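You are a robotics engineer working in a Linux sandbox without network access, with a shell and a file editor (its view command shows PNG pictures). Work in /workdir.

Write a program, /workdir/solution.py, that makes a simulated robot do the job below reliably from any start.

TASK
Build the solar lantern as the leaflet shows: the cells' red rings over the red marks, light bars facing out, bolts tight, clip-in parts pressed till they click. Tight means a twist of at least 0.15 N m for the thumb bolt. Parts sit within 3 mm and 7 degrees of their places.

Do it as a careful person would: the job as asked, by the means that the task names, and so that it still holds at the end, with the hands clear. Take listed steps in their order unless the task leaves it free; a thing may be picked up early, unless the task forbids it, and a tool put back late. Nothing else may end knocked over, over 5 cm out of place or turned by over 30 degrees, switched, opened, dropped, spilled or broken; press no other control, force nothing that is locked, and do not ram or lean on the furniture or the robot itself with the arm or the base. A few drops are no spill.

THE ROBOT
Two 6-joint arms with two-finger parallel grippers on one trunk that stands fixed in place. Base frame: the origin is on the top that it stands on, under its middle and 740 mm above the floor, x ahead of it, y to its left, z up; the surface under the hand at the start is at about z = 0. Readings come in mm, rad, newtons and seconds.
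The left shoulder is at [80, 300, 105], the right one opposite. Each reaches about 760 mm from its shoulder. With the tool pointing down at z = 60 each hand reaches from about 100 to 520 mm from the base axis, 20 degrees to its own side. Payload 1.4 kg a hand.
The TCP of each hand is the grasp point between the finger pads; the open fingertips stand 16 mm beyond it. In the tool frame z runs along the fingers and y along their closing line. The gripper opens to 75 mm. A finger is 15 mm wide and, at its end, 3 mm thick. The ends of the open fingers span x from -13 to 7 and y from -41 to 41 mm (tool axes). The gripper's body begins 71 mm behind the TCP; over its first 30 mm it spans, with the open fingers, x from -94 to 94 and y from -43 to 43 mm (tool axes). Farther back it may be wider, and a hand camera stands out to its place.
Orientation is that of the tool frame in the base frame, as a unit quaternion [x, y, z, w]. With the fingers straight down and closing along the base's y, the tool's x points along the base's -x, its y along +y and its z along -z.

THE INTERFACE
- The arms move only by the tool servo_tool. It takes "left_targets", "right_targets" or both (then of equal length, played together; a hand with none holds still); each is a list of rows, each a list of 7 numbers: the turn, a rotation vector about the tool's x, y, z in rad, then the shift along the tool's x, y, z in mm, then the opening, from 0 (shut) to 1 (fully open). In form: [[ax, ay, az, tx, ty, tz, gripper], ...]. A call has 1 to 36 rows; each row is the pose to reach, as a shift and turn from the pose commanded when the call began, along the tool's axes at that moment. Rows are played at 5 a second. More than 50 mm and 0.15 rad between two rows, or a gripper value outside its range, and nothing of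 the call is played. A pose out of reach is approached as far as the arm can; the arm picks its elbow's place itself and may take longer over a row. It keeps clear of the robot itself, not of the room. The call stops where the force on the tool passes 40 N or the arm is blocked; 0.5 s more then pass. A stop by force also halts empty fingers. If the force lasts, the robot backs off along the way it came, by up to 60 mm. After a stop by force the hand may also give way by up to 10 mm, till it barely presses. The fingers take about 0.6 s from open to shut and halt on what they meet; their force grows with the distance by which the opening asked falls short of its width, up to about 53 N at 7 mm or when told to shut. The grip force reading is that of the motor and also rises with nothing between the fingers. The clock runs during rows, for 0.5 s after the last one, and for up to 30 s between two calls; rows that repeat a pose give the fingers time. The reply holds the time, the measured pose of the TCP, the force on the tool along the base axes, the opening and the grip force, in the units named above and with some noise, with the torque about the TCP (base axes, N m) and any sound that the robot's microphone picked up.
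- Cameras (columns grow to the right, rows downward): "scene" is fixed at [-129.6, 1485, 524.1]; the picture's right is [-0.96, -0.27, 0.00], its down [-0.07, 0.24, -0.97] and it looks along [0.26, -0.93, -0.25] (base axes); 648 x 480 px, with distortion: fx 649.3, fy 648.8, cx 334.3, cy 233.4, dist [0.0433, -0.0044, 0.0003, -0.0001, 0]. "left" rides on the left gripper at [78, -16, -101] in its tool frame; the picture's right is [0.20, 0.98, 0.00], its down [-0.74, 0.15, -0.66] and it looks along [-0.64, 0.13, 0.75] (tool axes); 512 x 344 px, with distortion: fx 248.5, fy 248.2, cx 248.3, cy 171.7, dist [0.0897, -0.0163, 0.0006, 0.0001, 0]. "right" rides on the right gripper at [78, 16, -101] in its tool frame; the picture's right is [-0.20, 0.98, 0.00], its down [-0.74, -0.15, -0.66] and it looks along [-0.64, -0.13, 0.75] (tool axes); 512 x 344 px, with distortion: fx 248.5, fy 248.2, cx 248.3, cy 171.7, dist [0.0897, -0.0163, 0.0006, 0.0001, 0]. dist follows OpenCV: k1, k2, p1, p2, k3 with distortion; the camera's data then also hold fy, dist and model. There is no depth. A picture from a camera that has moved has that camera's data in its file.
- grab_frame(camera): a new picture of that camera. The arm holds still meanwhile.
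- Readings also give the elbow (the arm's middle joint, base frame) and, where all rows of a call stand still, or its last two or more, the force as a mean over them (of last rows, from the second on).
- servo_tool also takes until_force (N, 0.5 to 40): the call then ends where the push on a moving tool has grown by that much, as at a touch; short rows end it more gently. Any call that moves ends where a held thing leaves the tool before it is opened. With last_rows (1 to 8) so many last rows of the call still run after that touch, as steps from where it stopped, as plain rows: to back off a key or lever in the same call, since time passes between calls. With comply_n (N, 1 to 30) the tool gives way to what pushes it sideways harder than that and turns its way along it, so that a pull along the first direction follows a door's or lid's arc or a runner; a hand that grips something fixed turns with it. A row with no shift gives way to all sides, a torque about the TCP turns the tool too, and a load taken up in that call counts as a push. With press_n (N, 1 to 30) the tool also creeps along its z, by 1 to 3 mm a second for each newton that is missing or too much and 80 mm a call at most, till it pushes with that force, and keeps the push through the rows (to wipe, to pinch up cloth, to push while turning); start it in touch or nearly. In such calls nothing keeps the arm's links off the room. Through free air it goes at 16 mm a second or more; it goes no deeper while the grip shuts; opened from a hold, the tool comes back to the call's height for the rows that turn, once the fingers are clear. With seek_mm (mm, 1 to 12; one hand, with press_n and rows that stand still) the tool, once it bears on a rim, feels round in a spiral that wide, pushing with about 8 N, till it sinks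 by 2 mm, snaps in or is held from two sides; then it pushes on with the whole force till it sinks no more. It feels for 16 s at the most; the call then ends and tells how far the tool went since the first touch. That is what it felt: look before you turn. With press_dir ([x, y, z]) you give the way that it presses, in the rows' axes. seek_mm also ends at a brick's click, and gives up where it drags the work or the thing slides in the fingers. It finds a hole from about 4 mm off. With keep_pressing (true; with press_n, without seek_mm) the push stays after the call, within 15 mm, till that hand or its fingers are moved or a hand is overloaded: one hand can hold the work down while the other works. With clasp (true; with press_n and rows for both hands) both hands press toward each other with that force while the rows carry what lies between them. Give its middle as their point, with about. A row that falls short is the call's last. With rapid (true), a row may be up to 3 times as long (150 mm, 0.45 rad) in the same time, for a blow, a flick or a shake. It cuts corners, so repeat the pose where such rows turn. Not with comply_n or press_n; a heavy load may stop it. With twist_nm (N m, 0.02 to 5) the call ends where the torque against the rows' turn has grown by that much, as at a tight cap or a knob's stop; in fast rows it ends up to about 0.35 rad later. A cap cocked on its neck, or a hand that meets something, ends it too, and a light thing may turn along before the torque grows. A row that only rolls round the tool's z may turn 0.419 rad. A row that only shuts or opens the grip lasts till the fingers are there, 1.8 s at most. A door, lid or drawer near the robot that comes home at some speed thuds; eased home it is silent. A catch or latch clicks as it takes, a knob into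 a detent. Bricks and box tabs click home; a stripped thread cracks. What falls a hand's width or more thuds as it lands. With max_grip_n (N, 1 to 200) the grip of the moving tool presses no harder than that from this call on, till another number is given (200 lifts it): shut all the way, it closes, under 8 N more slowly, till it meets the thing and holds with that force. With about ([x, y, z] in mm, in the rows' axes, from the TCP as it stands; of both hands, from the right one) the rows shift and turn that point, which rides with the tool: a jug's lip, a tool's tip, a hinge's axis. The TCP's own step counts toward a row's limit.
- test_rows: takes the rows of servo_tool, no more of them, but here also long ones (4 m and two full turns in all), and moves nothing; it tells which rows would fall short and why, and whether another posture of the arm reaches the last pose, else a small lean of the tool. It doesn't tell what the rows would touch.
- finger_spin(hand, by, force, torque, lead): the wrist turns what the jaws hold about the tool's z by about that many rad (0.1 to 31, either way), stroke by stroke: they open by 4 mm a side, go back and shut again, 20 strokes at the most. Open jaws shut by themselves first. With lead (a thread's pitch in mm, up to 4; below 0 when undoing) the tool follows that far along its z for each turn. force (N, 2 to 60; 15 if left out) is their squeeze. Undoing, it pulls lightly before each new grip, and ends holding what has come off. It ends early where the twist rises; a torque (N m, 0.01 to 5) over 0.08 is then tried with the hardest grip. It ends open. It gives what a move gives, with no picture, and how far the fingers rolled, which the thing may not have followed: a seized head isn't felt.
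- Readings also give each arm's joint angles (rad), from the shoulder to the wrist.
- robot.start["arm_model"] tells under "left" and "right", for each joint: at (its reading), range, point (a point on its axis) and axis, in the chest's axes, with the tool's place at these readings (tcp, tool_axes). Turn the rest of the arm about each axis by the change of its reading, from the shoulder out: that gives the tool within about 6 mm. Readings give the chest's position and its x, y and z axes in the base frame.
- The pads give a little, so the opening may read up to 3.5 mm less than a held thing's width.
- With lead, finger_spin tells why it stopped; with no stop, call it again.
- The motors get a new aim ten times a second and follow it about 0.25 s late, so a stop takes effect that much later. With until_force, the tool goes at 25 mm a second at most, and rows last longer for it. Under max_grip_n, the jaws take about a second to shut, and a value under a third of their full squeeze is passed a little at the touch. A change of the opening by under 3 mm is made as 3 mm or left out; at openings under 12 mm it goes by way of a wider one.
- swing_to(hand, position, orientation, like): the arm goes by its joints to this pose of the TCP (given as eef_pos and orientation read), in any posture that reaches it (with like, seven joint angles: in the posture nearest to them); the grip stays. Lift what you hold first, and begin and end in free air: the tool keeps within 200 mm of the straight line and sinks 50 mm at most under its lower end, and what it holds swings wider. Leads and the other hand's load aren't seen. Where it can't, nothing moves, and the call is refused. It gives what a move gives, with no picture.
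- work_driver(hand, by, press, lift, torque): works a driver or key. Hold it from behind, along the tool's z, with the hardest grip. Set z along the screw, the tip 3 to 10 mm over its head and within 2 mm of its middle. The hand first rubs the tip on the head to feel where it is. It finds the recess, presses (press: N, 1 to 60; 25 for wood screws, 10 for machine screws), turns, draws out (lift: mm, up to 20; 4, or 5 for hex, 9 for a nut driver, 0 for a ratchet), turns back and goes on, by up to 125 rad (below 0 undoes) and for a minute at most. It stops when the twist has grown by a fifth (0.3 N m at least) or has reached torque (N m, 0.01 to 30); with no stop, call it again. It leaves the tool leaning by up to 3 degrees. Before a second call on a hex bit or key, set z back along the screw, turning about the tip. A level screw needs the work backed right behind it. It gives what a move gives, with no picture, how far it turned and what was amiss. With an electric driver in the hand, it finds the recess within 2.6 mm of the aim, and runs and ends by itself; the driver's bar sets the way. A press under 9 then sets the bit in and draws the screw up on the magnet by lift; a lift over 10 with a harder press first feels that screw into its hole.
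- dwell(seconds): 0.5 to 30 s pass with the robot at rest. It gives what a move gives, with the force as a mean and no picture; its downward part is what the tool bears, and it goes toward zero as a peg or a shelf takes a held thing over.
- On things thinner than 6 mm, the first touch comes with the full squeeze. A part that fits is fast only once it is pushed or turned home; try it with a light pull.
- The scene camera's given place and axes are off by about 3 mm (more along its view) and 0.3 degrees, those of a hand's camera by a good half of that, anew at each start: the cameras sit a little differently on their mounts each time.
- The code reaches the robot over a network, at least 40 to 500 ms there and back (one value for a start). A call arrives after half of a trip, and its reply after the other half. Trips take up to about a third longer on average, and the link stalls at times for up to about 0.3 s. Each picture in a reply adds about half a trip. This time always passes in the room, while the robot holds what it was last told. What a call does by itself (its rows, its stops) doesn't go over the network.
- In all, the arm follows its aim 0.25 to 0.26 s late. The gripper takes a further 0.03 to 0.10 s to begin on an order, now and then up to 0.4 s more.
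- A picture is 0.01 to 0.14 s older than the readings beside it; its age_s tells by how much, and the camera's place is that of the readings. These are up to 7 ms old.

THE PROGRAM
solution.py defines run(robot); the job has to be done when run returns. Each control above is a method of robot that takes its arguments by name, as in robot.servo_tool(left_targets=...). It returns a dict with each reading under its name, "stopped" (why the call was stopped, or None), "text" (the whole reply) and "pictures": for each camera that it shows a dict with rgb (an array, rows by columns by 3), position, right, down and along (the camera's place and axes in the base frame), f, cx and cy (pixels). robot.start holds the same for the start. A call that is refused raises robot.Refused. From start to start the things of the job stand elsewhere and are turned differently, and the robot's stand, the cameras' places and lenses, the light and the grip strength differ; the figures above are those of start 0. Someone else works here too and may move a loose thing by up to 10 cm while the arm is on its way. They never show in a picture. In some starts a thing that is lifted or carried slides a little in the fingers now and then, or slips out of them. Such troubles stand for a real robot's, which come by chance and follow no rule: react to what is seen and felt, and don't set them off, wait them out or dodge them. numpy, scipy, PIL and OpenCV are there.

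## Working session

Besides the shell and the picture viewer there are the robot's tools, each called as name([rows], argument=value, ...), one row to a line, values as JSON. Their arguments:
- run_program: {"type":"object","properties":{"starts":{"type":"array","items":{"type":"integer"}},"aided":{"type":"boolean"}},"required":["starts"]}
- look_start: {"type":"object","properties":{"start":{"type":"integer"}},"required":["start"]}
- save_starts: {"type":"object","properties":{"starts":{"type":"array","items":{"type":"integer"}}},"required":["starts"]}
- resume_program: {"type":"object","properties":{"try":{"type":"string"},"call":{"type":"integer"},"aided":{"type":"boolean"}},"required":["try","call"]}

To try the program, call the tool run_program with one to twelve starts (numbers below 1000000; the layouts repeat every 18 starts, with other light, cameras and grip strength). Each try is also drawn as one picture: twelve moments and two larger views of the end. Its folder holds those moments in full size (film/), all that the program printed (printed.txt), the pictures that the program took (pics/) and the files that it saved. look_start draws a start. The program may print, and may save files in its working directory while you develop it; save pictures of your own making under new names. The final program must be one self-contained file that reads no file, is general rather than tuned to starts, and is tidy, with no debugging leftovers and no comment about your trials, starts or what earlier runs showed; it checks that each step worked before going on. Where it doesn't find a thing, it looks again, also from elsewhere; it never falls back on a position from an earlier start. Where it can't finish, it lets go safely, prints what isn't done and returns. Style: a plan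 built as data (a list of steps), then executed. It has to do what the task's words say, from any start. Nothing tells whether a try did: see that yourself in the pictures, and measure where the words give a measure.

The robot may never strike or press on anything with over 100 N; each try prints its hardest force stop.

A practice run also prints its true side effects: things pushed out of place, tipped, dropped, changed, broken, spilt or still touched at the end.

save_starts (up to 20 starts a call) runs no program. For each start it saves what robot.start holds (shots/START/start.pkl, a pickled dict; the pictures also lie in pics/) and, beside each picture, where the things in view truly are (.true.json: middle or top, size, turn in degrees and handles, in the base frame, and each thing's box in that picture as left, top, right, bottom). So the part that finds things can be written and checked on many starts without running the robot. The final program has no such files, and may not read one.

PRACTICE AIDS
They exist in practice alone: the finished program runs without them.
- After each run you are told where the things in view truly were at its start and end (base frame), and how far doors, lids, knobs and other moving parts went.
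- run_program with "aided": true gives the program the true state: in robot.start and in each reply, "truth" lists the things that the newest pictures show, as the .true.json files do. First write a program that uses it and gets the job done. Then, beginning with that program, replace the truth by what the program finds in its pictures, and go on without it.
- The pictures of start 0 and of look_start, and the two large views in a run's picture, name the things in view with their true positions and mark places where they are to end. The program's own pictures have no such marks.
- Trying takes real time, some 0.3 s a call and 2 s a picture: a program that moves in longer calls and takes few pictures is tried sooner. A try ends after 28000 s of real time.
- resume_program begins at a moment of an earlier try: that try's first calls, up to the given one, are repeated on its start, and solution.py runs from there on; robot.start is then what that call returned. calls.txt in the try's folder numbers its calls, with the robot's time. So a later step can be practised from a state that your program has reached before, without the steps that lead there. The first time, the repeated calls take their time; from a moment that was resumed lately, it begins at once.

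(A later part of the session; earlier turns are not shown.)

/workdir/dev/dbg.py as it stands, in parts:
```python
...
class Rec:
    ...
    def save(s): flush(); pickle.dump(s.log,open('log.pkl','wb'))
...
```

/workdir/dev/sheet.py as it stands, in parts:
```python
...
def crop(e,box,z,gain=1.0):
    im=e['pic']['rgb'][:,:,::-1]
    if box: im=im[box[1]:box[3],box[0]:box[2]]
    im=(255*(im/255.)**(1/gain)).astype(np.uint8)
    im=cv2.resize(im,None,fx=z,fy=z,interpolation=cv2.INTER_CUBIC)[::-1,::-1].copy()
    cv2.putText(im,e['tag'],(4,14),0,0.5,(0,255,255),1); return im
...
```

```bash
cd /workdir; grep -n "def observe" -A28 src/55_eyes.py; grep -n "^Step\|^Tighten\|^[A-Za-z]* = namedtuple" solution.py; sed -n 3066,3082p solution.py; python -m pyflakes solution.py 2>&1 | head
```

```text
165:    def observe(self, view, thing, least=0.5, shaken=None):
166-        """Takes in what a picture shows of a thing. Gives the score, or None if the thing is out of sight."""
167-        if view.share_in_sight(thing.shape, thing.pose()) < 0.15 or thing.edge_on(view.camera()[:3, 3]):
168-            return None
169-        fit, score = self.fit(view, thing)
170-        if shaken is not None and fit and score < 0.6:
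171-            other_fit, other_score = self.fit(view, thing, self.belief.doubt(thing, view.arm.camera) + shaken)
172-            if other_fit and other_score > score + 0.08:
173-                fit, score = other_fit, other_score
174-        if fit and score >= least and not self.accept(view, thing, fit, shaken):
175-            return least - 0.05
176-        return score
177-
178-    def seeds(self, view, thing, height, propped):
179-        """Patches of a thing's telling colour that no known thing explains: (merit, view, point)."""
180-        picture, camera, looks = view.picture, view.camera(), thing.looks
181-        mask = picture.painted(looks.paint) & ~picture.hidden
182-        for other in self.things:
183-            if other.known and (other.has_paint(looks.paint) or not (propped or other.kind == 'handle')):
184-                mask &= ~picture.silhouette(other.shape, inv(camera) @ other.pose(), 2)
185-        mask = cv2.morphologyEx(mask.astype(np.uint8), cv2.MORPH_CLOSE, np.ones((3, 3)))
186-        _, _, stats, centres = cv2.connectedComponentsWithStats(cv2.morphologyEx(mask, cv2.MORPH_OPEN, np.ones((2, 2))))
187-        if len(centres) < 2:
188-            return []
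189-        ahead = picture.rays(centres[1:])
190-        rays = ahead @ camera[:3, :3].T
191-        span = (camera[2, 3] - height) / np.maximum(-rays[:, 2], 0.01)
192-        points = camera[:3, 3] + rays * span[:, None]
193-        areas = stats[1:, cv2.CC_STAT_AREA] * (span / picture.focal[0]) ** 2 * ahead[:, 2] ** 3
593:Fit = namedtuple('Fit', 'place information edges count')
749:Looks = namedtuple('Looks', 'paint spot area turns rests')
1896:Pinch = namedtuple('Pinch', 'at axis width cost pitch', defaults=(0.0, 6))
1919:Grasps = namedtuple('Grasps', 'tool at width back cost')
1920:Option = namedtuple('Option', 'cost tool opening extra')
1921:Move = namedtuple('Move', 'cost arm hold width back pick place')
2771:Step = namedtuple('Step', 'name kind host seat entry clip drop press')
2773:Tighten = namedtuple('Tighten', 'name host twist')
2800:Touch = namedtuple('Touch', 'stroke least halts lift share')
3038:Stroke = namedtuple('Stroke', 'cost arm tools')
        _, self.arm, self.tools = min((plan_stroke(builder.room(self.bolt), arm, low, high) for arm in builder.arms),
                                      key=lambda stroke: stroke.cost)
        if self.tools is None:
            raise Trouble('no hand can turn the bolt')

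    def head(self):
        return shift(*apply(self.bolt.pose(), HEAD * EZ))

    def look(self):
        view = self.builder.snap(self.arm)
        self.builder.see_lantern(view, self.step)
        self.bolt.loosen(spread_of(0.2, 0.2, 0.7, 0.05, 0.05, 0))
        self.builder.eyes.observe(view, self.bolt, 0.38)

    def swing_back(self, number):
        """Opens the fingers and takes them round to a numbered place in the stroke."""
        arm, path = self.arm, self.arm.joints_for(self.head() @ self.tools)
python3.13: No module named pyflakes
```

run_program(starts=[91,92,95,97,98,102,104,105,106,108], aided=false)

```text
start 91: the program ran to its end; ended at 2091 s after 1013 calls; force stops 0; side effects: none; picture: runs/052_start91/film.png
truly, at the start (base frame, mm): lantern foot middle [282.0, -100.0, 10.0], turned 101.0 degrees; lantern deck middle [423.0, 264.0, 20.0], turned -80.0 degrees; lamp core middle [207.0, -171.0, 19.0], turned 76.0 degrees; light bar middle [367.0, -120.0, 29.0], turned -90.0 degrees; light bar middle [367.0, -162.0, 29.0], turned -90.0 degrees; light bar middle [367.0, -204.0, 29.0], turned -90.0 degrees; light bar middle [367.0, -246.0, 29.0], turned -90.0 degrees; lantern globe middle [155.0, 73.0, 37.0], turned 25.0 degrees; mirror disc middle [359.0, -319.0, 9.0], turned 177.0 degrees; lantern pillar middle [437.0, -100.0, 54.0], turned -80.0 degrees; lantern pillar middle [445.0, -147.0, 54.0], turned -80.0 degrees; lantern roof middle [510.0, 188.0, 8.0], turned -92.0 degrees; lantern cell middle [252.0, 293.0, 16.0], turned -95.0 degrees; lantern cell middle [288.0, 290.0, 16.0], turned 85.0 degrees; dimmer knob middle [277.0, -280.0, 8.0], turned 42.0 degrees; port stopper middle [208.0, -18.0, 6.0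], turned -86.0 degrees
truly, at the end (base frame, mm): lantern foot middle [365.0, -6.0, 10.0], turned 101.0 degrees; lantern deck middle [366.0, -6.0, 35.0], turned 101.0 degrees; lamp core middle [365.0, -5.0, 59.0], turned 101.0 degrees; light bar middle [363.0, 6.0, 70.0], turned -170.0 degrees; light bar middle [376.0, -3.0, 70.0], turned 101.0 degrees; lantern globe middle [366.0, -5.0, 72.0], turned 65.0 degrees; mirror disc middle [365.0, -5.0, 109.0], turned -178.0 degrees; lantern pillar middle [377.0, -65.0, 79.0], turned -20.0 degrees; lantern pillar middle [354.0, 53.0, 79.0], turned -90.0 degrees; lantern roof middle [365.0, -5.0, 125.0], turned -79.0 degrees; dimmer knob middle [358.0, 32.0, 44.0], turned 33.0 degrees; port stopper middle [373.0, -43.0, 37.0], turned 101.0 degrees; thumb bolt middle [377.0, -65.0, 77.0], turned -69.0 degrees; thumb bolt middle [354.0, 53.0, 77.0], turned -67.0 degrees; wide solar panel middle [365.0, -5.0, 133.0], turned 101.0 degrees; lantern handle middle [365.0, -5.0, 150.0], turned 101.0 degrees
The lantern is built.

start 92: the program ran to its end; ended at 2167 s after 1032 calls; force stops 0; side effects: none; picture: runs/052_start92/film.png
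truly, at the start (base frame, mm): lantern foot middle [380.0, 12.0, 10.0], turned 96.0 degrees; dimmer board middle [232.0, 219.0, 37.0], turned -92.0 degrees; lantern deck middle [382.0, 273.0, 20.0], turned -90.0 degrees; lamp core middle [239.0, -283.0, 19.0], turned -25.0 degrees; light bar middle [404.0, -160.0, 29.0], turned -90.0 degrees; light bar middle [404.0, -202.0, 29.0], turned -90.0 degrees; light bar middle [404.0, -244.0, 29.0], turned -90.0 degrees; light bar middle [404.0, -286.0, 29.0], turned -90.0 degrees; lantern globe middle [233.0, -179.0, 37.0], turned 76.0 degrees; mirror disc middle [332.0, -315.0, 9.0], turned 169.0 degrees; lantern pillar middle [492.0, -113.0, 54.0], turned -91.0 degrees; lantern pillar middle [491.0, -161.0, 54.0], turned -91.0 degrees; lantern roof middle [501.0, 150.0, 8.0], turned -88.0 degrees; lantern cell middle [221.0, 296.0, 16.0], turned -92.0 degrees; lantern cell middle [257.0, 294.0, 16.0], turned 88.0 degrees; dimmer knob middle [446.0, 21.0, 8.0], turned 119.0 degrees
truly, at the end (base frame, mm): lantern foot middle [349.0, 29.0, 10.0], turned -58.0 degrees; lantern deck middle [349.0, 29.0, 35.0], turned -58.0 degrees; lamp core middle [349.0, 29.0, 59.0], turned -59.0 degrees; light bar middle [357.0, 35.0, 70.0], turned 121.0 degrees; light bar middle [343.0, 38.0, 70.0], turned -149.0 degrees; lantern globe middle [349.0, 29.0, 72.0], turned 91.0 degrees; mirror disc middle [348.0, 29.0, 109.0], turned 143.0 degrees; lantern pillar middle [317.0, 80.0, 79.0], turned -72.0 degrees; lantern pillar middle [380.0, -22.0, 79.0], turned 62.0 degrees; lantern roof middle [349.0, 29.0, 125.0], turned -58.0 degrees; dimmer knob middle [369.0, -4.0, 44.0], turned 115.0 degrees; port stopper middle [329.0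, 61.0, 37.0], turned 122.0 degrees; thumb bolt middle [317.0, 80.0, 77.0], turned -71.0 degrees; thumb bolt middle [381.0, -22.0, 77.0], turned -73.0 degrees; wide solar panel middle [349.0, 29.0, 133.0], turned 122.0 degrees; lantern handle middle [349.0, 29.0, 150.0], turned 122.0 degrees
light bar 1: the bar rack came up with the bar; trying again
light bar 3: the bar does not sit right; trying again
light bar 3: the bar is not where it was; trying again
The lantern is built.

start 95: the program ran to its end; ended at 2229 s after 1139 calls; force stops 0; side effects: none; picture: runs/052_start95/film.png
truly, at the start (base frame, mm): lantern foot middle [421.0, 96.0, 10.0], turned 151.0 degrees; dimmer board middle [288.0, 326.0, 37.0], turned -85.0 degrees; lantern deck middle [241.0, 94.0, 20.0], turned -135.0 degrees; lamp core middle [398.0, 204.0, 19.0], turned 130.0 degrees; light bar middle [391.0, -43.0, 29.0], turned -102.0 degrees; light bar middle [383.0, -84.0, 29.0], turned -102.0 degrees; light bar middle [374.0, -126.0, 29.0], turned -102.0 degrees; light bar middle [366.0, -167.0, 29.0], turned -102.0 degrees; lantern globe middle [93.0, -104.0, 37.0], turned 87.0 degrees; mirror disc middle [280.0, -109.0, 9.0], turned -155.0 degrees; lantern pillar middle [499.0, -1.0, 54.0], turned -96.0 degrees; lantern pillar middle [494.0, -48.0, 54.0], turned -96.0 degrees; lantern roof middle [488.0, 250.0, 8.0], turned -106.0 degrees; lantern cell middle [267.0, 401.0, 16.0], turned -85.0 degrees; lantern cell middle [303.0, 404.0, 16.0], turned 95.0 degrees; dimmer knob middle [426.0, 418.0, 8.0], turned -160.0 degrees
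truly, at the end (base frame, mm): lantern foot middle [310.0, 40.0, 10.0], turned 7.0 degrees; lantern deck middle [310.0, 40.0, 35.0], turned 7.0 degrees; lamp core middle [310.0, 40.0, 59.0], turned 97.0 degrees; light bar middle [321.0, 42.0, 70.0], turned 97.0 degrees; light bar middle [309.0, 52.0, 70.0], turned -173.0 degrees; lantern globe middle [310.0, 41.0, 72.0], turned -117.0 degrees; mirror disc middle [311.0, 41.0, 109.0], turned 65.0 degrees; lantern pillar middle [251.0, 33.0, 79.0], turned -97.0 degrees; lantern pillar middle [370.0, 47.0, 79.0], turned -127.0 degrees; lantern roof middle [310.0, 40.0, 125.0], turned -174.0 degrees; dimmer knob middle [348.0, 44.0, 44.0], turned -89.0 degrees; port stopper middle [273.0, 36.0, 37.0], turned -173.0 degrees; thumb bolt middle [250.0, 33.0, 77.0], turned -117.0 degrees; thumb bolt middle [370.0, 47.0, 77.0], turned -126.0 degrees; wide solar panel middle [310.0, 40.0, 133.0], turned -173.0 degrees; lantern handle middle [310.0, 40.0, 150.0], turned -174.0 degrees
thumb bolt 2: the bolt does not lie in the fingers as planned; trying again
The lantern is built.

start 97: the program ran to its end; ended at 2103 s after 1020 calls; force stops 0; side effects: none; picture: runs/052_start97/film.png
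truly, at the start (base frame, mm): lantern foot middle [270.0, -19.0, 10.0], turned -6.0 degrees; lantern deck middle [413.0, 129.0, 20.0], turned -84.0 degrees; lamp core middle [540.0, -279.0, 19.0], turned -22.0 degrees; light bar middle [290.0, -105.0, 29.0], turned -76.0 degrees; light bar middle [300.0, -146.0, 29.0], turned -76.0 degrees; light bar middle [310.0, -187.0, 29.0], turned -76.0 degrees; light bar middle [320.0, -228.0, 29.0], turned -76.0 degrees; lantern globe middle [415.0, -10.0, 37.0], turned -49.0 degrees; mirror disc middle [135.0, -224.0, 9.0], turned 174.0 degrees; lantern pillar middle [441.0, -111.0, 54.0], turned -92.0 degrees; lantern pillar middle [439.0, -159.0, 54.0], turned -92.0 degrees; lantern roof middle [506.0, 229.0, 8.0], turned -88.0 degrees; dimmer knob middle [377.0, -90.0, 8.0], turned 74.0 degrees; thumb bolt middle [439.0, -210.0, 74.0], turned -92.0 degrees; thumb bolt middle [437.0, -262.0, 74.0], turned -92.0 degrees; wide solar panel middle [335.0, 270.0, 22.0], turned -90.0 degrees
truly, at the end (base frame, mm): lantern foot middle [284.0, 30.0, 10.0], turned 16.0 degrees; lantern deck middle [283.0, 30.0, 35.0], turned 17.0 degrees; lamp core middle [283.0, 30.0, 59.0], turned -73.0 degrees; light bar middle [287.0, 20.0, 70.0], turned 17.0 degrees; light bar middle [280.0, 41.0, 70.0], turned -163.0 degrees; light bar middle [273.0, 27.0, 70.0], turned -73.0 degrees; lantern globe middle [284.0, 30.0, 72.0], turned -81.0 degrees; mirror disc middle [284.0, 30.0, 109.0], turned -8.0 degrees; lantern pillar middle [226.0, 13.0, 79.0], turned -74.0 degrees; lantern pillar middle [341.0, 47.0, 79.0], turned 61.0 degrees; lantern roof middle [284.0, 30.0, 125.0], turned 16.0 degrees; dimmer knob middle [319.0, 41.0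, 44.0], turned 44.0 degrees; port stopper middle [247.0, 19.0, 37.0], turned 17.0 degrees; thumb bolt middle [226.0, 13.0, 77.0], turned -86.0 degrees; thumb bolt middle [341.0, 47.0, 77.0], turned -85.0 degrees; wide solar panel middle [284.0, 30.0, 133.0], turned 16.0 degrees
The lantern is built.

start 98: the program ran to its end; ended at 1921 s after 943 calls; force stops 0; side effects: none; picture: runs/052_start98/film.png
truly, at the start (base frame, mm): lantern foot middle [195.0, -160.0, 10.0], turned -173.0 degrees; dimmer board middle [188.0, 114.0, 37.0], turned -76.0 degrees; lantern deck middle [380.0, 201.0, 20.0], turned -112.0 degrees; lamp core middle [244.0, -259.0, 19.0], turned -36.0 degrees; light bar middle [379.0, -108.0, 29.0], turned -95.0 degrees; light bar middle [375.0, -149.0, 29.0], turned -95.0 degrees; light bar middle [371.0, -191.0, 29.0], turned -95.0 degrees; light bar middle [367.0, -233.0, 29.0], turned -95.0 degrees; lantern globe middle [177.0, -33.0, 37.0], turned -167.0 degrees; mirror disc middle [320.0, -315.0, 9.0], turned 2.0 degrees; lantern pillar middle [495.0, -105.0, 54.0], turned -103.0 degrees; lantern pillar middle [484.0, -152.0, 54.0], turned -103.0 degrees; lantern roof middle [506.0, 191.0, 8.0], turned -88.0 degrees; lantern cell middle [157.0, 184.0, 16.0], turned -76.0 degrees; port stopper middle [311.0, 354.0, 6.0], turned -102.0 degrees; thumb bolt middle [473.0, -202.0, 74.0], turned -103.0 degrees
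truly, at the end (base frame, mm): lantern foot middle [255.0, -126.0, 10.0], turned -48.0 degrees; lantern deck middle [256.0, -126.0, 35.0], turned -48.0 degrees; lamp core middle [255.0, -126.0, 59.0], turned 42.0 degrees; lantern globe middle [256.0, -126.0, 72.0], turned -116.0 degrees; lantern pillar middle [215.0, -82.0, 79.0], turned -63.0 degrees; lantern roof middle [255.0, -126.0, 125.0], turned -48.0 degrees; thumb bolt middle [215.0, -81.0, 77.0], turned -91.0 degrees; thumb bolt middle [295.0, -171.0, 77.0], turned -106.0 degrees; wide solar panel middle [255.0, -126.0, 133.0], turned -49.0 degrees; lantern handle middle [255.0, -126.0, 150.0], turned 131.0 degrees; green torch shell middle [358.0, -401.0, 11.0], turned -2.0 degrees; torch cell middle [423.0, -497.0, 18.0], turned 90.0 degrees; narrow solar panel middle [469.0, -497.0, 24.0], turned -90.0 degrees; push button middle [421.0, -567.0, 19.0], turned -90.0 degrees; lantern parts holder middle [214.0, 145.0, 10.0], turned -76.0 degrees; light bar holder middle [372.0, -172.0, 9.0], turned -95.0 degrees
The lantern is built.

start 102: the program ran to its end; ended at 2038 s after 1049 calls; force stops 0; side effects: none; picture: runs/052_start102/film.png
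truly, at the start (base frame, mm): lantern foot middle [146.0, -64.0, 10.0], turned -12.0 degrees; lantern deck middle [389.0, 233.0, 20.0], turned -93.0 degrees; lamp core middle [191.0, -210.0, 19.0], turned -125.0 degrees; light bar middle [341.0, -167.0, 29.0], turned -111.0 degrees; light bar middle [325.0, -206.0, 29.0], turned -111.0 degrees; light bar middle [310.0, -245.0, 29.0], turned -111.0 degrees; light bar middle [295.0, -285.0, 29.0], turned -111.0 degrees; lantern globe middle [223.0, 29.0, 37.0], turned 175.0 degrees; mirror disc middle [326.0, -69.0, 9.0], turned -158.0 degrees; lantern pillar middle [447.0, -134.0, 54.0], turned -88.0 degrees; lantern pillar middle [448.0, -182.0, 54.0], turned -88.0 degrees; lantern roof middle [499.0, 228.0, 8.0], turned -89.0 degrees; lantern cell middle [218.0, 294.0, 16.0], turned -91.0 degrees; lantern cell middle [254.0, 294.0, 16.0], turned 89.0 degrees; dimmer knob middle [311.0, -5.0, 8.0], turned -97.0 degrees; port stopper middle [402.0, 5.0, 6.0], turned -121.0 degrees
truly, at the end (base frame, mm): lantern foot middle [230.0, -113.0, 10.0], turned -18.0 degrees; lantern deck middle [229.0, -113.0, 35.0], turned -18.0 degrees; lamp core middle [229.0, -113.0, 59.0], turned 72.0 degrees; light bar middle [225.0, -123.0, 70.0], turned -18.0 degrees; light bar middle [239.0, -116.0, 70.0], turned 72.0 degrees; light bar middle [232.0, -102.0, 70.0], turned 162.0 degrees; light bar middle [219.0, -109.0, 70.0], turned -108.0 degrees; lantern globe middle [229.0, -113.0, 72.0], turned -162.0 degrees; mirror disc middle [229.0, -113.0, 109.0], turned -163.0 degrees; lantern pillar middle [173.0, -94.0, 79.0], turned -32.0 degrees; lantern pillar middle [287.0, -132.0, 79.0], turned -170.0 degrees; lantern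 roof middle [229.0, -113.0, 125.0], turned -18.0 degrees; dimmer knob middle [265.0, -124.0, 44.0], turned 143.0 degrees; port stopper middle [193.0, -101.0, 37.0], turned 161.0 degrees; thumb bolt middle [173.0, -94.0, 77.0], turned -95.0 degrees; thumb bolt middle [287.0, -132.0, 77.0], turned -78.0 degrees
first cell: the cell does not lie in the fingers as planned; trying again
roof: the roof does not lie in the fingers as planned; trying again
The lantern is built.

start 104: the program ran to its end; ended at 2120 s after 1098 calls; force stops 0; side effects: none; picture: runs/052_start104/film.png
truly, at the start (base frame, mm): lantern foot middle [276.0, -85.0, 10.0], turned -88.0 degrees; dimmer board middle [265.0, 94.0, 37.0], turned -90.0 degrees; lantern deck middle [421.0, 63.0, 20.0], turned 82.0 degrees; lamp core middle [119.0, -144.0, 19.0], turned -88.0 degrees; light bar middle [380.0, -188.0, 29.0], turned -101.0 degrees; light bar middle [372.0, -229.0, 29.0], turned -101.0 degrees; light bar middle [364.0, -271.0, 29.0], turned -101.0 degrees; light bar middle [356.0, -312.0, 29.0], turned -101.0 degrees; lantern globe middle [381.0, -90.0, 37.0], turned -120.0 degrees; mirror disc middle [235.0, -408.0, 9.0], turned 85.0 degrees; lantern pillar middle [458.0, -252.0, 54.0], turned -78.0 degrees; lantern pillar middle [468.0, -299.0, 54.0], turned -78.0 degrees; lantern roof middle [506.0, 65.0, 8.0], turned -92.0 degrees; lantern cell middle [251.0, 170.0, 16.0], turned -90.0 degrees; lantern cell middle [287.0, 170.0, 16.0], turned 90.0 degrees; dimmer knob middle [145.0, 121.0, 8.0], turned 102.0 degrees
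truly, at the end (base frame, mm): lantern foot middle [239.0, -111.0, 10.0], turned 141.0 degrees; lantern deck middle [239.0, -111.0, 35.0], turned 141.0 degrees; lamp core middle [239.0, -111.0, 59.0], turned 52.0 degrees; light bar middle [246.0, -102.0, 70.0], turned 142.0 degrees; light bar middle [230.0, -105.0, 70.0], turned -128.0 degrees; light bar middle [232.0, -119.0, 70.0], turned -38.0 degrees; light bar middle [248.0, -117.0, 70.0], turned 51.0 degrees; lantern globe middle [239.0, -111.0, 72.0], turned -106.0 degrees; mirror disc middle [239.0, -110.0, 109.0], turned -104.0 degrees; lantern pillar middle [286.0, -148.0, 79.0], turned -114.0 degrees; lantern pillar middle [192.0, -73.0, 79.0], turned -39.0 degrees; lantern roof middle [239.0, -110.0, 125.0], turned -39.0 degrees; dimmer knob middle [210.0, -88.0, 44.0], turned -80.0 degrees; port stopper middle [269.0, -135.0, 37.0], turned 142.0 degrees; thumb bolt middle [286.0, -148.0, 77.0], turned -86.0 degrees; thumb bolt middle [192.0, -73.0, 77.0], turned -11.0 degrees
roof: the roof does not go in; trying again
The lantern is built.

start 105: the program ran to its end; ended at 1988 s after 1040 calls; force stops 0; side effects: none; picture: runs/052_start105/film.png
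truly, at the start (base frame, mm): lantern foot middle [366.0, 94.0, 10.0], turned -130.0 degrees; dimmer board middle [182.0, 273.0, 37.0], turned -100.0 degrees; lantern deck middle [418.0, 275.0, 20.0], turned -91.0 degrees; lamp core middle [466.0, 91.0, 19.0], turned 10.0 degrees; light bar middle [320.0, -43.0, 29.0], turned -77.0 degrees; light bar middle [329.0, -84.0, 29.0], turned -77.0 degrees; light bar middle [339.0, -125.0, 29.0], turned -77.0 degrees; light bar middle [348.0, -166.0, 29.0], turned -77.0 degrees; lantern globe middle [245.0, -67.0, 37.0], turned -6.0 degrees; mirror disc middle [115.0, -147.0, 9.0], turned -176.0 degrees; lantern pillar middle [476.0, -52.0, 54.0], turned -101.0 degrees; lantern pillar middle [467.0, -99.0, 54.0], turned -101.0 degrees; lantern roof middle [501.0, 274.0, 8.0], turned -92.0 degrees; lantern cell middle [182.0, 350.0, 16.0], turned -100.0 degrees; lantern cell middle [217.0, 344.0, 16.0], turned 80.0 degrees; dimmer knob middle [513.0, 89.0, 8.0], turned -18.0 degrees
truly, at the end (base frame, mm): lantern foot middle [313.0, 90.0, 10.0], turned 103.0 degrees; lantern deck middle [312.0, 90.0, 35.0], turned 102.0 degrees; lamp core middle [312.0, 91.0, 59.0], turned -77.0 degrees; light bar middle [309.0, 101.0, 70.0], turned -169.0 degrees; light bar middle [301.0, 88.0, 70.0], turned -77.0 degrees; lantern globe middle [312.0, 90.0, 72.0], turned -15.0 degrees; mirror disc middle [312.0, 90.0, 109.0], turned 25.0 degrees; lantern pillar middle [325.0, 32.0, 79.0], turned -48.0 degrees; lantern pillar middle [300.0, 149.0, 79.0], turned -108.0 degrees; lantern roof middle [313.0, 90.0, 125.0], turned 102.0 degrees; dimmer knob middle [304.0, 127.0, 44.0], turned -100.0 degrees; thumb bolt middle [326.0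, 32.0, 77.0], turned -77.0 degrees; thumb bolt middle [300.0, 149.0, 77.0], turned -99.0 degrees; wide solar panel middle [313.0, 90.0, 133.0], turned 102.0 degrees; lantern handle middle [313.0, 90.0, 150.0], turned 102.0 degrees; lantern parts holder middle [218.0, 291.0, 10.0], turned -100.0 degrees
handle: the handle does not lie in the fingers as planned; trying again
The lantern is built.

start 106: the program ran to its end; ended at 1916 s after 979 calls; force stops 0; side effects: none; picture: runs/052_start106/film.png
truly, at the start (base frame, mm): lantern foot middle [175.0, -73.0, 10.0], turned -174.0 degrees; dimmer board middle [191.0, 209.0, 37.0], turned -105.0 degrees; lantern deck middle [415.0, 234.0, 20.0], turned -95.0 degrees; lamp core middle [273.0, -263.0, 19.0], turned -112.0 degrees; light bar middle [359.0, -146.0, 29.0], turned -102.0 degrees; light bar middle [351.0, -188.0, 29.0], turned -102.0 degrees; light bar middle [342.0, -229.0, 29.0], turned -102.0 degrees; light bar middle [334.0, -270.0, 29.0], turned -102.0 degrees; lantern globe middle [317.0, -59.0, 37.0], turned 169.0 degrees; mirror disc middle [599.0, -262.0, 9.0], turned 169.0 degrees; lantern pillar middle [484.0, -82.0, 54.0], turned -85.0 degrees; lantern pillar middle [488.0, -130.0, 54.0], turned -85.0 degrees; lantern roof middle [502.0, 172.0, 8.0], turned -92.0 degrees; lantern cell middle [198.0, 286.0, 16.0], turned -105.0 degrees; lantern cell middle [233.0, 276.0, 16.0], turned 75.0 degrees; dimmer knob middle [420.0, -283.0, 8.0], turned 27.0 degrees
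truly, at the end (base frame, mm): lantern foot middle [215.0, -145.0, 10.0], turned 142.0 degrees; lantern deck middle [215.0, -145.0, 35.0], turned 141.0 degrees; lamp core middle [215.0, -145.0, 59.0], turned 142.0 degrees; light bar middle [222.0, -135.0, 70.0], turned 142.0 degrees; light bar middle [207.0, -138.0, 70.0], turned -128.0 degrees; light bar middle [208.0, -153.0, 70.0], turned -38.0 degrees; light bar middle [223.0, -151.0, 70.0], turned 52.0 degrees; lantern globe middle [215.0, -145.0, 72.0], turned 141.0 degrees; mirror disc middle [215.0, -145.0, 109.0], turned -151.0 degrees; lantern pillar middle [262.0, -182.0, 79.0], turned -53.0 degrees; lantern pillar middle [168.0, -107.0, 79.0], turned -39.0 degrees; lantern roof middle [215.0, -144.0, 125.0], turned -39.0 degrees; dimmer knob middle [185.0, -121.0, 44.0], turned -123.0 degrees; thumb bolt middle [262.0, -182.0, 77.0], turned -100.0 degrees; thumb bolt middle [168.0, -107.0, 77.0], turned -72.0 degrees; wide solar panel middle [215.0, -144.0, 133.0], turned 141.0 degrees
second cell: the cell slipped out of the fingers; trying again
The lantern is built.

start 108: the program ran to its end; ended at 1966 s after 1022 calls; force stops 0; side effects: none; picture: runs/052_start108/film.png
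truly, at the start (base frame, mm): lantern foot middle [282.0, 14.0, 10.0], turned 174.0 degrees; lantern deck middle [415.0, 238.0, 20.0], turned -84.0 degrees; lamp core middle [410.0, 117.0, 19.0], turned -119.0 degrees; light bar middle [373.0, -101.0, 29.0], turned -95.0 degrees; light bar middle [369.0, -143.0, 29.0], turned -95.0 degrees; light bar middle [365.0, -185.0, 29.0], turned -95.0 degrees; light bar middle [361.0, -227.0, 29.0], turned -95.0 degrees; lantern globe middle [196.0, -213.0, 37.0], turned -172.0 degrees; mirror disc middle [206.0, -87.0, 9.0], turned -91.0 degrees; lantern pillar middle [452.0, -160.0, 54.0], turned -83.0 degrees; lantern pillar middle [459.0, -208.0, 54.0], turned -83.0 degrees; lantern roof middle [501.0, 213.0, 8.0], turned -92.0 degrees; lantern cell middle [235.0, 248.0, 16.0], turned -122.0 degrees; lantern cell middle [265.0, 229.0, 16.0], turned 58.0 degrees; dimmer knob middle [149.0, 37.0, 8.0], turned -57.0 degrees; port stopper middle [264.0, -134.0, 6.0], turned 24.0 degrees
truly, at the end (base frame, mm): lantern foot middle [341.0, 29.0, 10.0], turned 163.0 degrees; lantern deck middle [341.0, 29.0, 35.0], turned 163.0 degrees; lamp core middle [341.0, 29.0, 59.0], turned -107.0 degrees; light bar middle [345.0, 40.0, 70.0], turned 163.0 degrees; light bar middle [331.0, 33.0, 70.0], turned -107.0 degrees; light bar middle [352.0, 26.0, 70.0], turned 73.0 degrees; lantern globe middle [341.0, 29.0, 72.0], turned -82.0 degrees; mirror disc middle [341.0, 29.0, 109.0], turned -21.0 degrees; lantern pillar middle [399.0, 12.0, 79.0], turned -32.0 degrees; lantern pillar middle [284.0, 47.0, 79.0], turned -31.0 degrees; lantern roof middle [341.0, 30.0, 125.0], turned -17.0 degrees; dimmer knob middle [304.0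, 41.0, 44.0], turned 3.0 degrees; port stopper middle [377.0, 18.0, 37.0], turned -16.0 degrees; thumb bolt middle [398.0, 12.0, 77.0], turned -81.0 degrees; thumb bolt middle [283.0, 46.0, 77.0], turned -35.0 degrees; wide solar panel middle [341.0, 30.0, 133.0], turned -17.0 degrees
dimmer board: the board does not lie in the fingers as planned; trying again
The lantern is built.
```

```bash
cd /workdir; cp solution.py bak/solution_052.py; ls runs/052_start91 runs/052_start91/film; python -c "
from PIL import Image
import glob
for f in sorted(glob.glob('runs/052_start91/film/*'))[-4:]+['runs/052_start91/film.png']: print(f, Image.open(f).size)
"; tail -n 6 runs/052_start91/printed.txt; tail -n 3 runs/052_start91/calls.txt | cut -c1-250
```

```text
runs/052_start91:
calls.txt
film
film.png
pics
printed.txt
solution.py

runs/052_start91/film:
00_0s.png
01_52s.png
02_140s.png
03_227s.png
04_323s.png
05_518s.png
06_713s.png
07_1037s.png
08_1216s.png
09_1500s.png
10_1762s.png
11_2091s.png
runs/052_start91/film/08_1216s.png (640, 400)
runs/052_start91/film/09_1500s.png (640, 400)
runs/052_start91/film/10_1762s.png (640, 400)
runs/052_start91/film/11_2091s.png (640, 400)
runs/052_start91/film.png (1280, 1000)
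The lantern is built.
1011 2083.2 s servo_tool
1012 2084.3 s swing_to
1013 2090.5 s servo_tool
```

View /workdir/runs/052_start102/film.png

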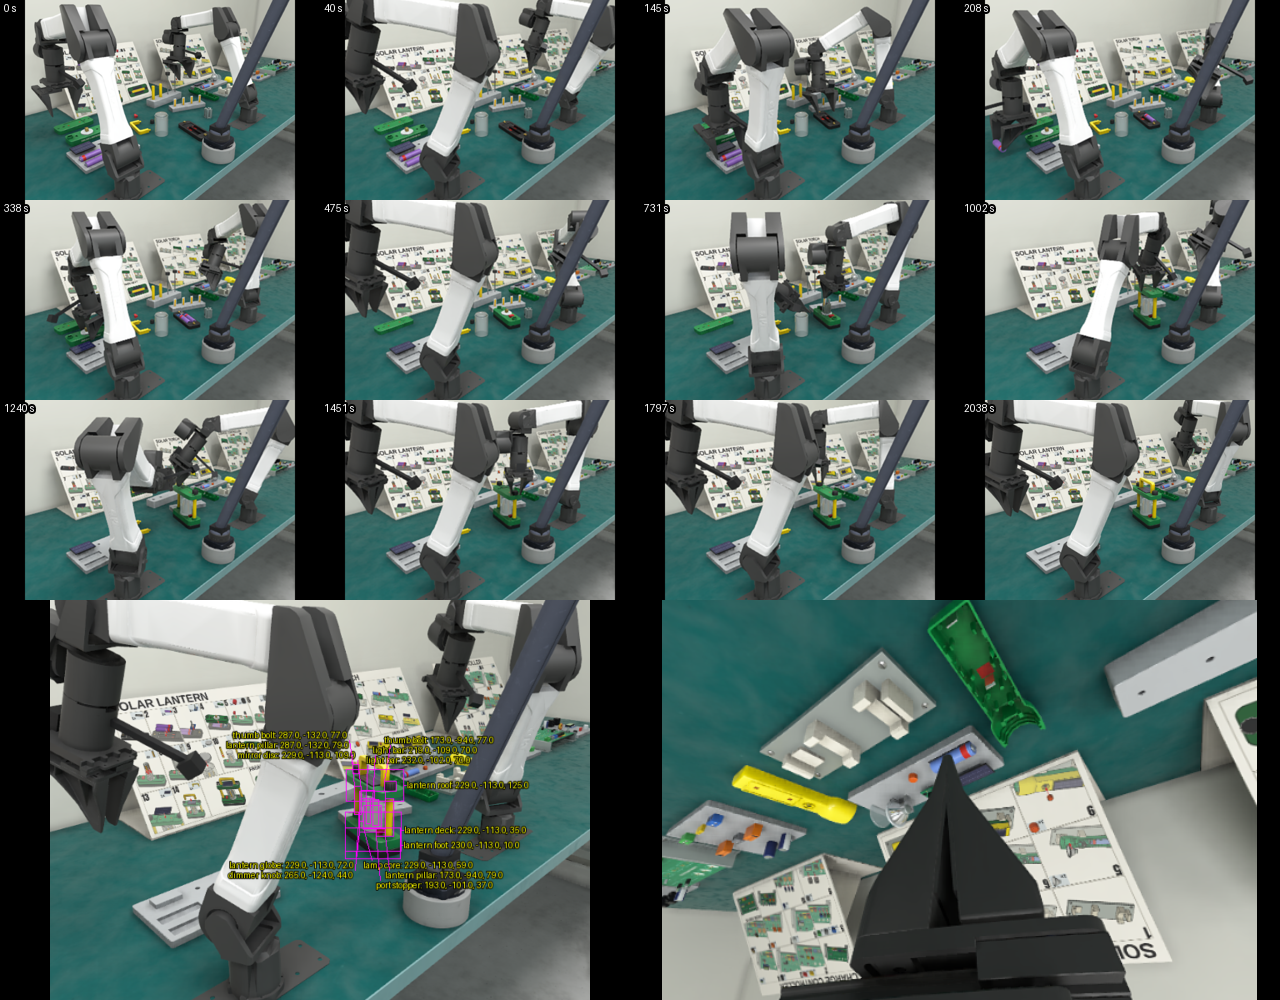

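```bash
cd /workdir; python - <<'P'
from PIL import Image, ImageDraw
import glob
S=[91,92,95,97,98,102,104,105,106,108]
for part,ss in enumerate((S[:5],S[5:])):
    im=Image.new('RGB',(3*480,5*322))
    for r,s in enumerate(ss):
        d=f'runs/052_start{s}'
        pics=sorted(glob.glob(d+'/pics/*.png'),key=lambda p:int(p.split('/')[-1].split('_')[0]))
        print(s,len(pics),pics[-2:])
        fs=[sorted(glob.glob(d+'/film/*'))[-1]]+pics[-2:]
        for c,f in enumerate(fs):
            a=Image.open(f).convert('RGB')
            if c==0: a=a.crop((150,80,560,355))
            a=a.resize((480,322),Image.LANCZOS); ImageDraw.Draw(a).text((4,4),f'{s} '+f.split('/')[-1],fill=(255,255,0))
            im.paste(a,(c*480,r*322))
    im.save(f'/tmp/end052_{part}.png')
P
```

```text
91 249 ['runs/052_start91/pics/1062_left.png', 'runs/052_start91/pics/1063_right.png']
92 264 ['runs/052_start92/pics/1079_left.png', 'runs/052_start92/pics/1080_right.png']
95 286 ['runs/052_start95/pics/1179_left.png', 'runs/052_start95/pics/1180_right.png']
97 264 ['runs/052_start97/pics/1063_left.png', 'runs/052_start97/pics/1064_right.png']
98 235 ['runs/052_start98/pics/991_right.png', 'runs/052_start98/pics/992_left.png']
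102 258 ['runs/052_start102/pics/1094_right.png', 'runs/052_start102/pics/1095_left.png']
104 261 ['runs/052_start104/pics/1146_right.png', 'runs/052_start104/pics/1147_left.png']
105 249 ['runs/052_start105/pics/1079_left.png', 'runs/052_start105/pics/1080_right.png']
106 249 ['runs/052_start106/pics/1025_right.png', 'runs/052_start106/pics/1026_left.png']
108 254 ['runs/052_start108/pics/1064_left.png', 'runs/052_start108/pics/1065_right.png']
```

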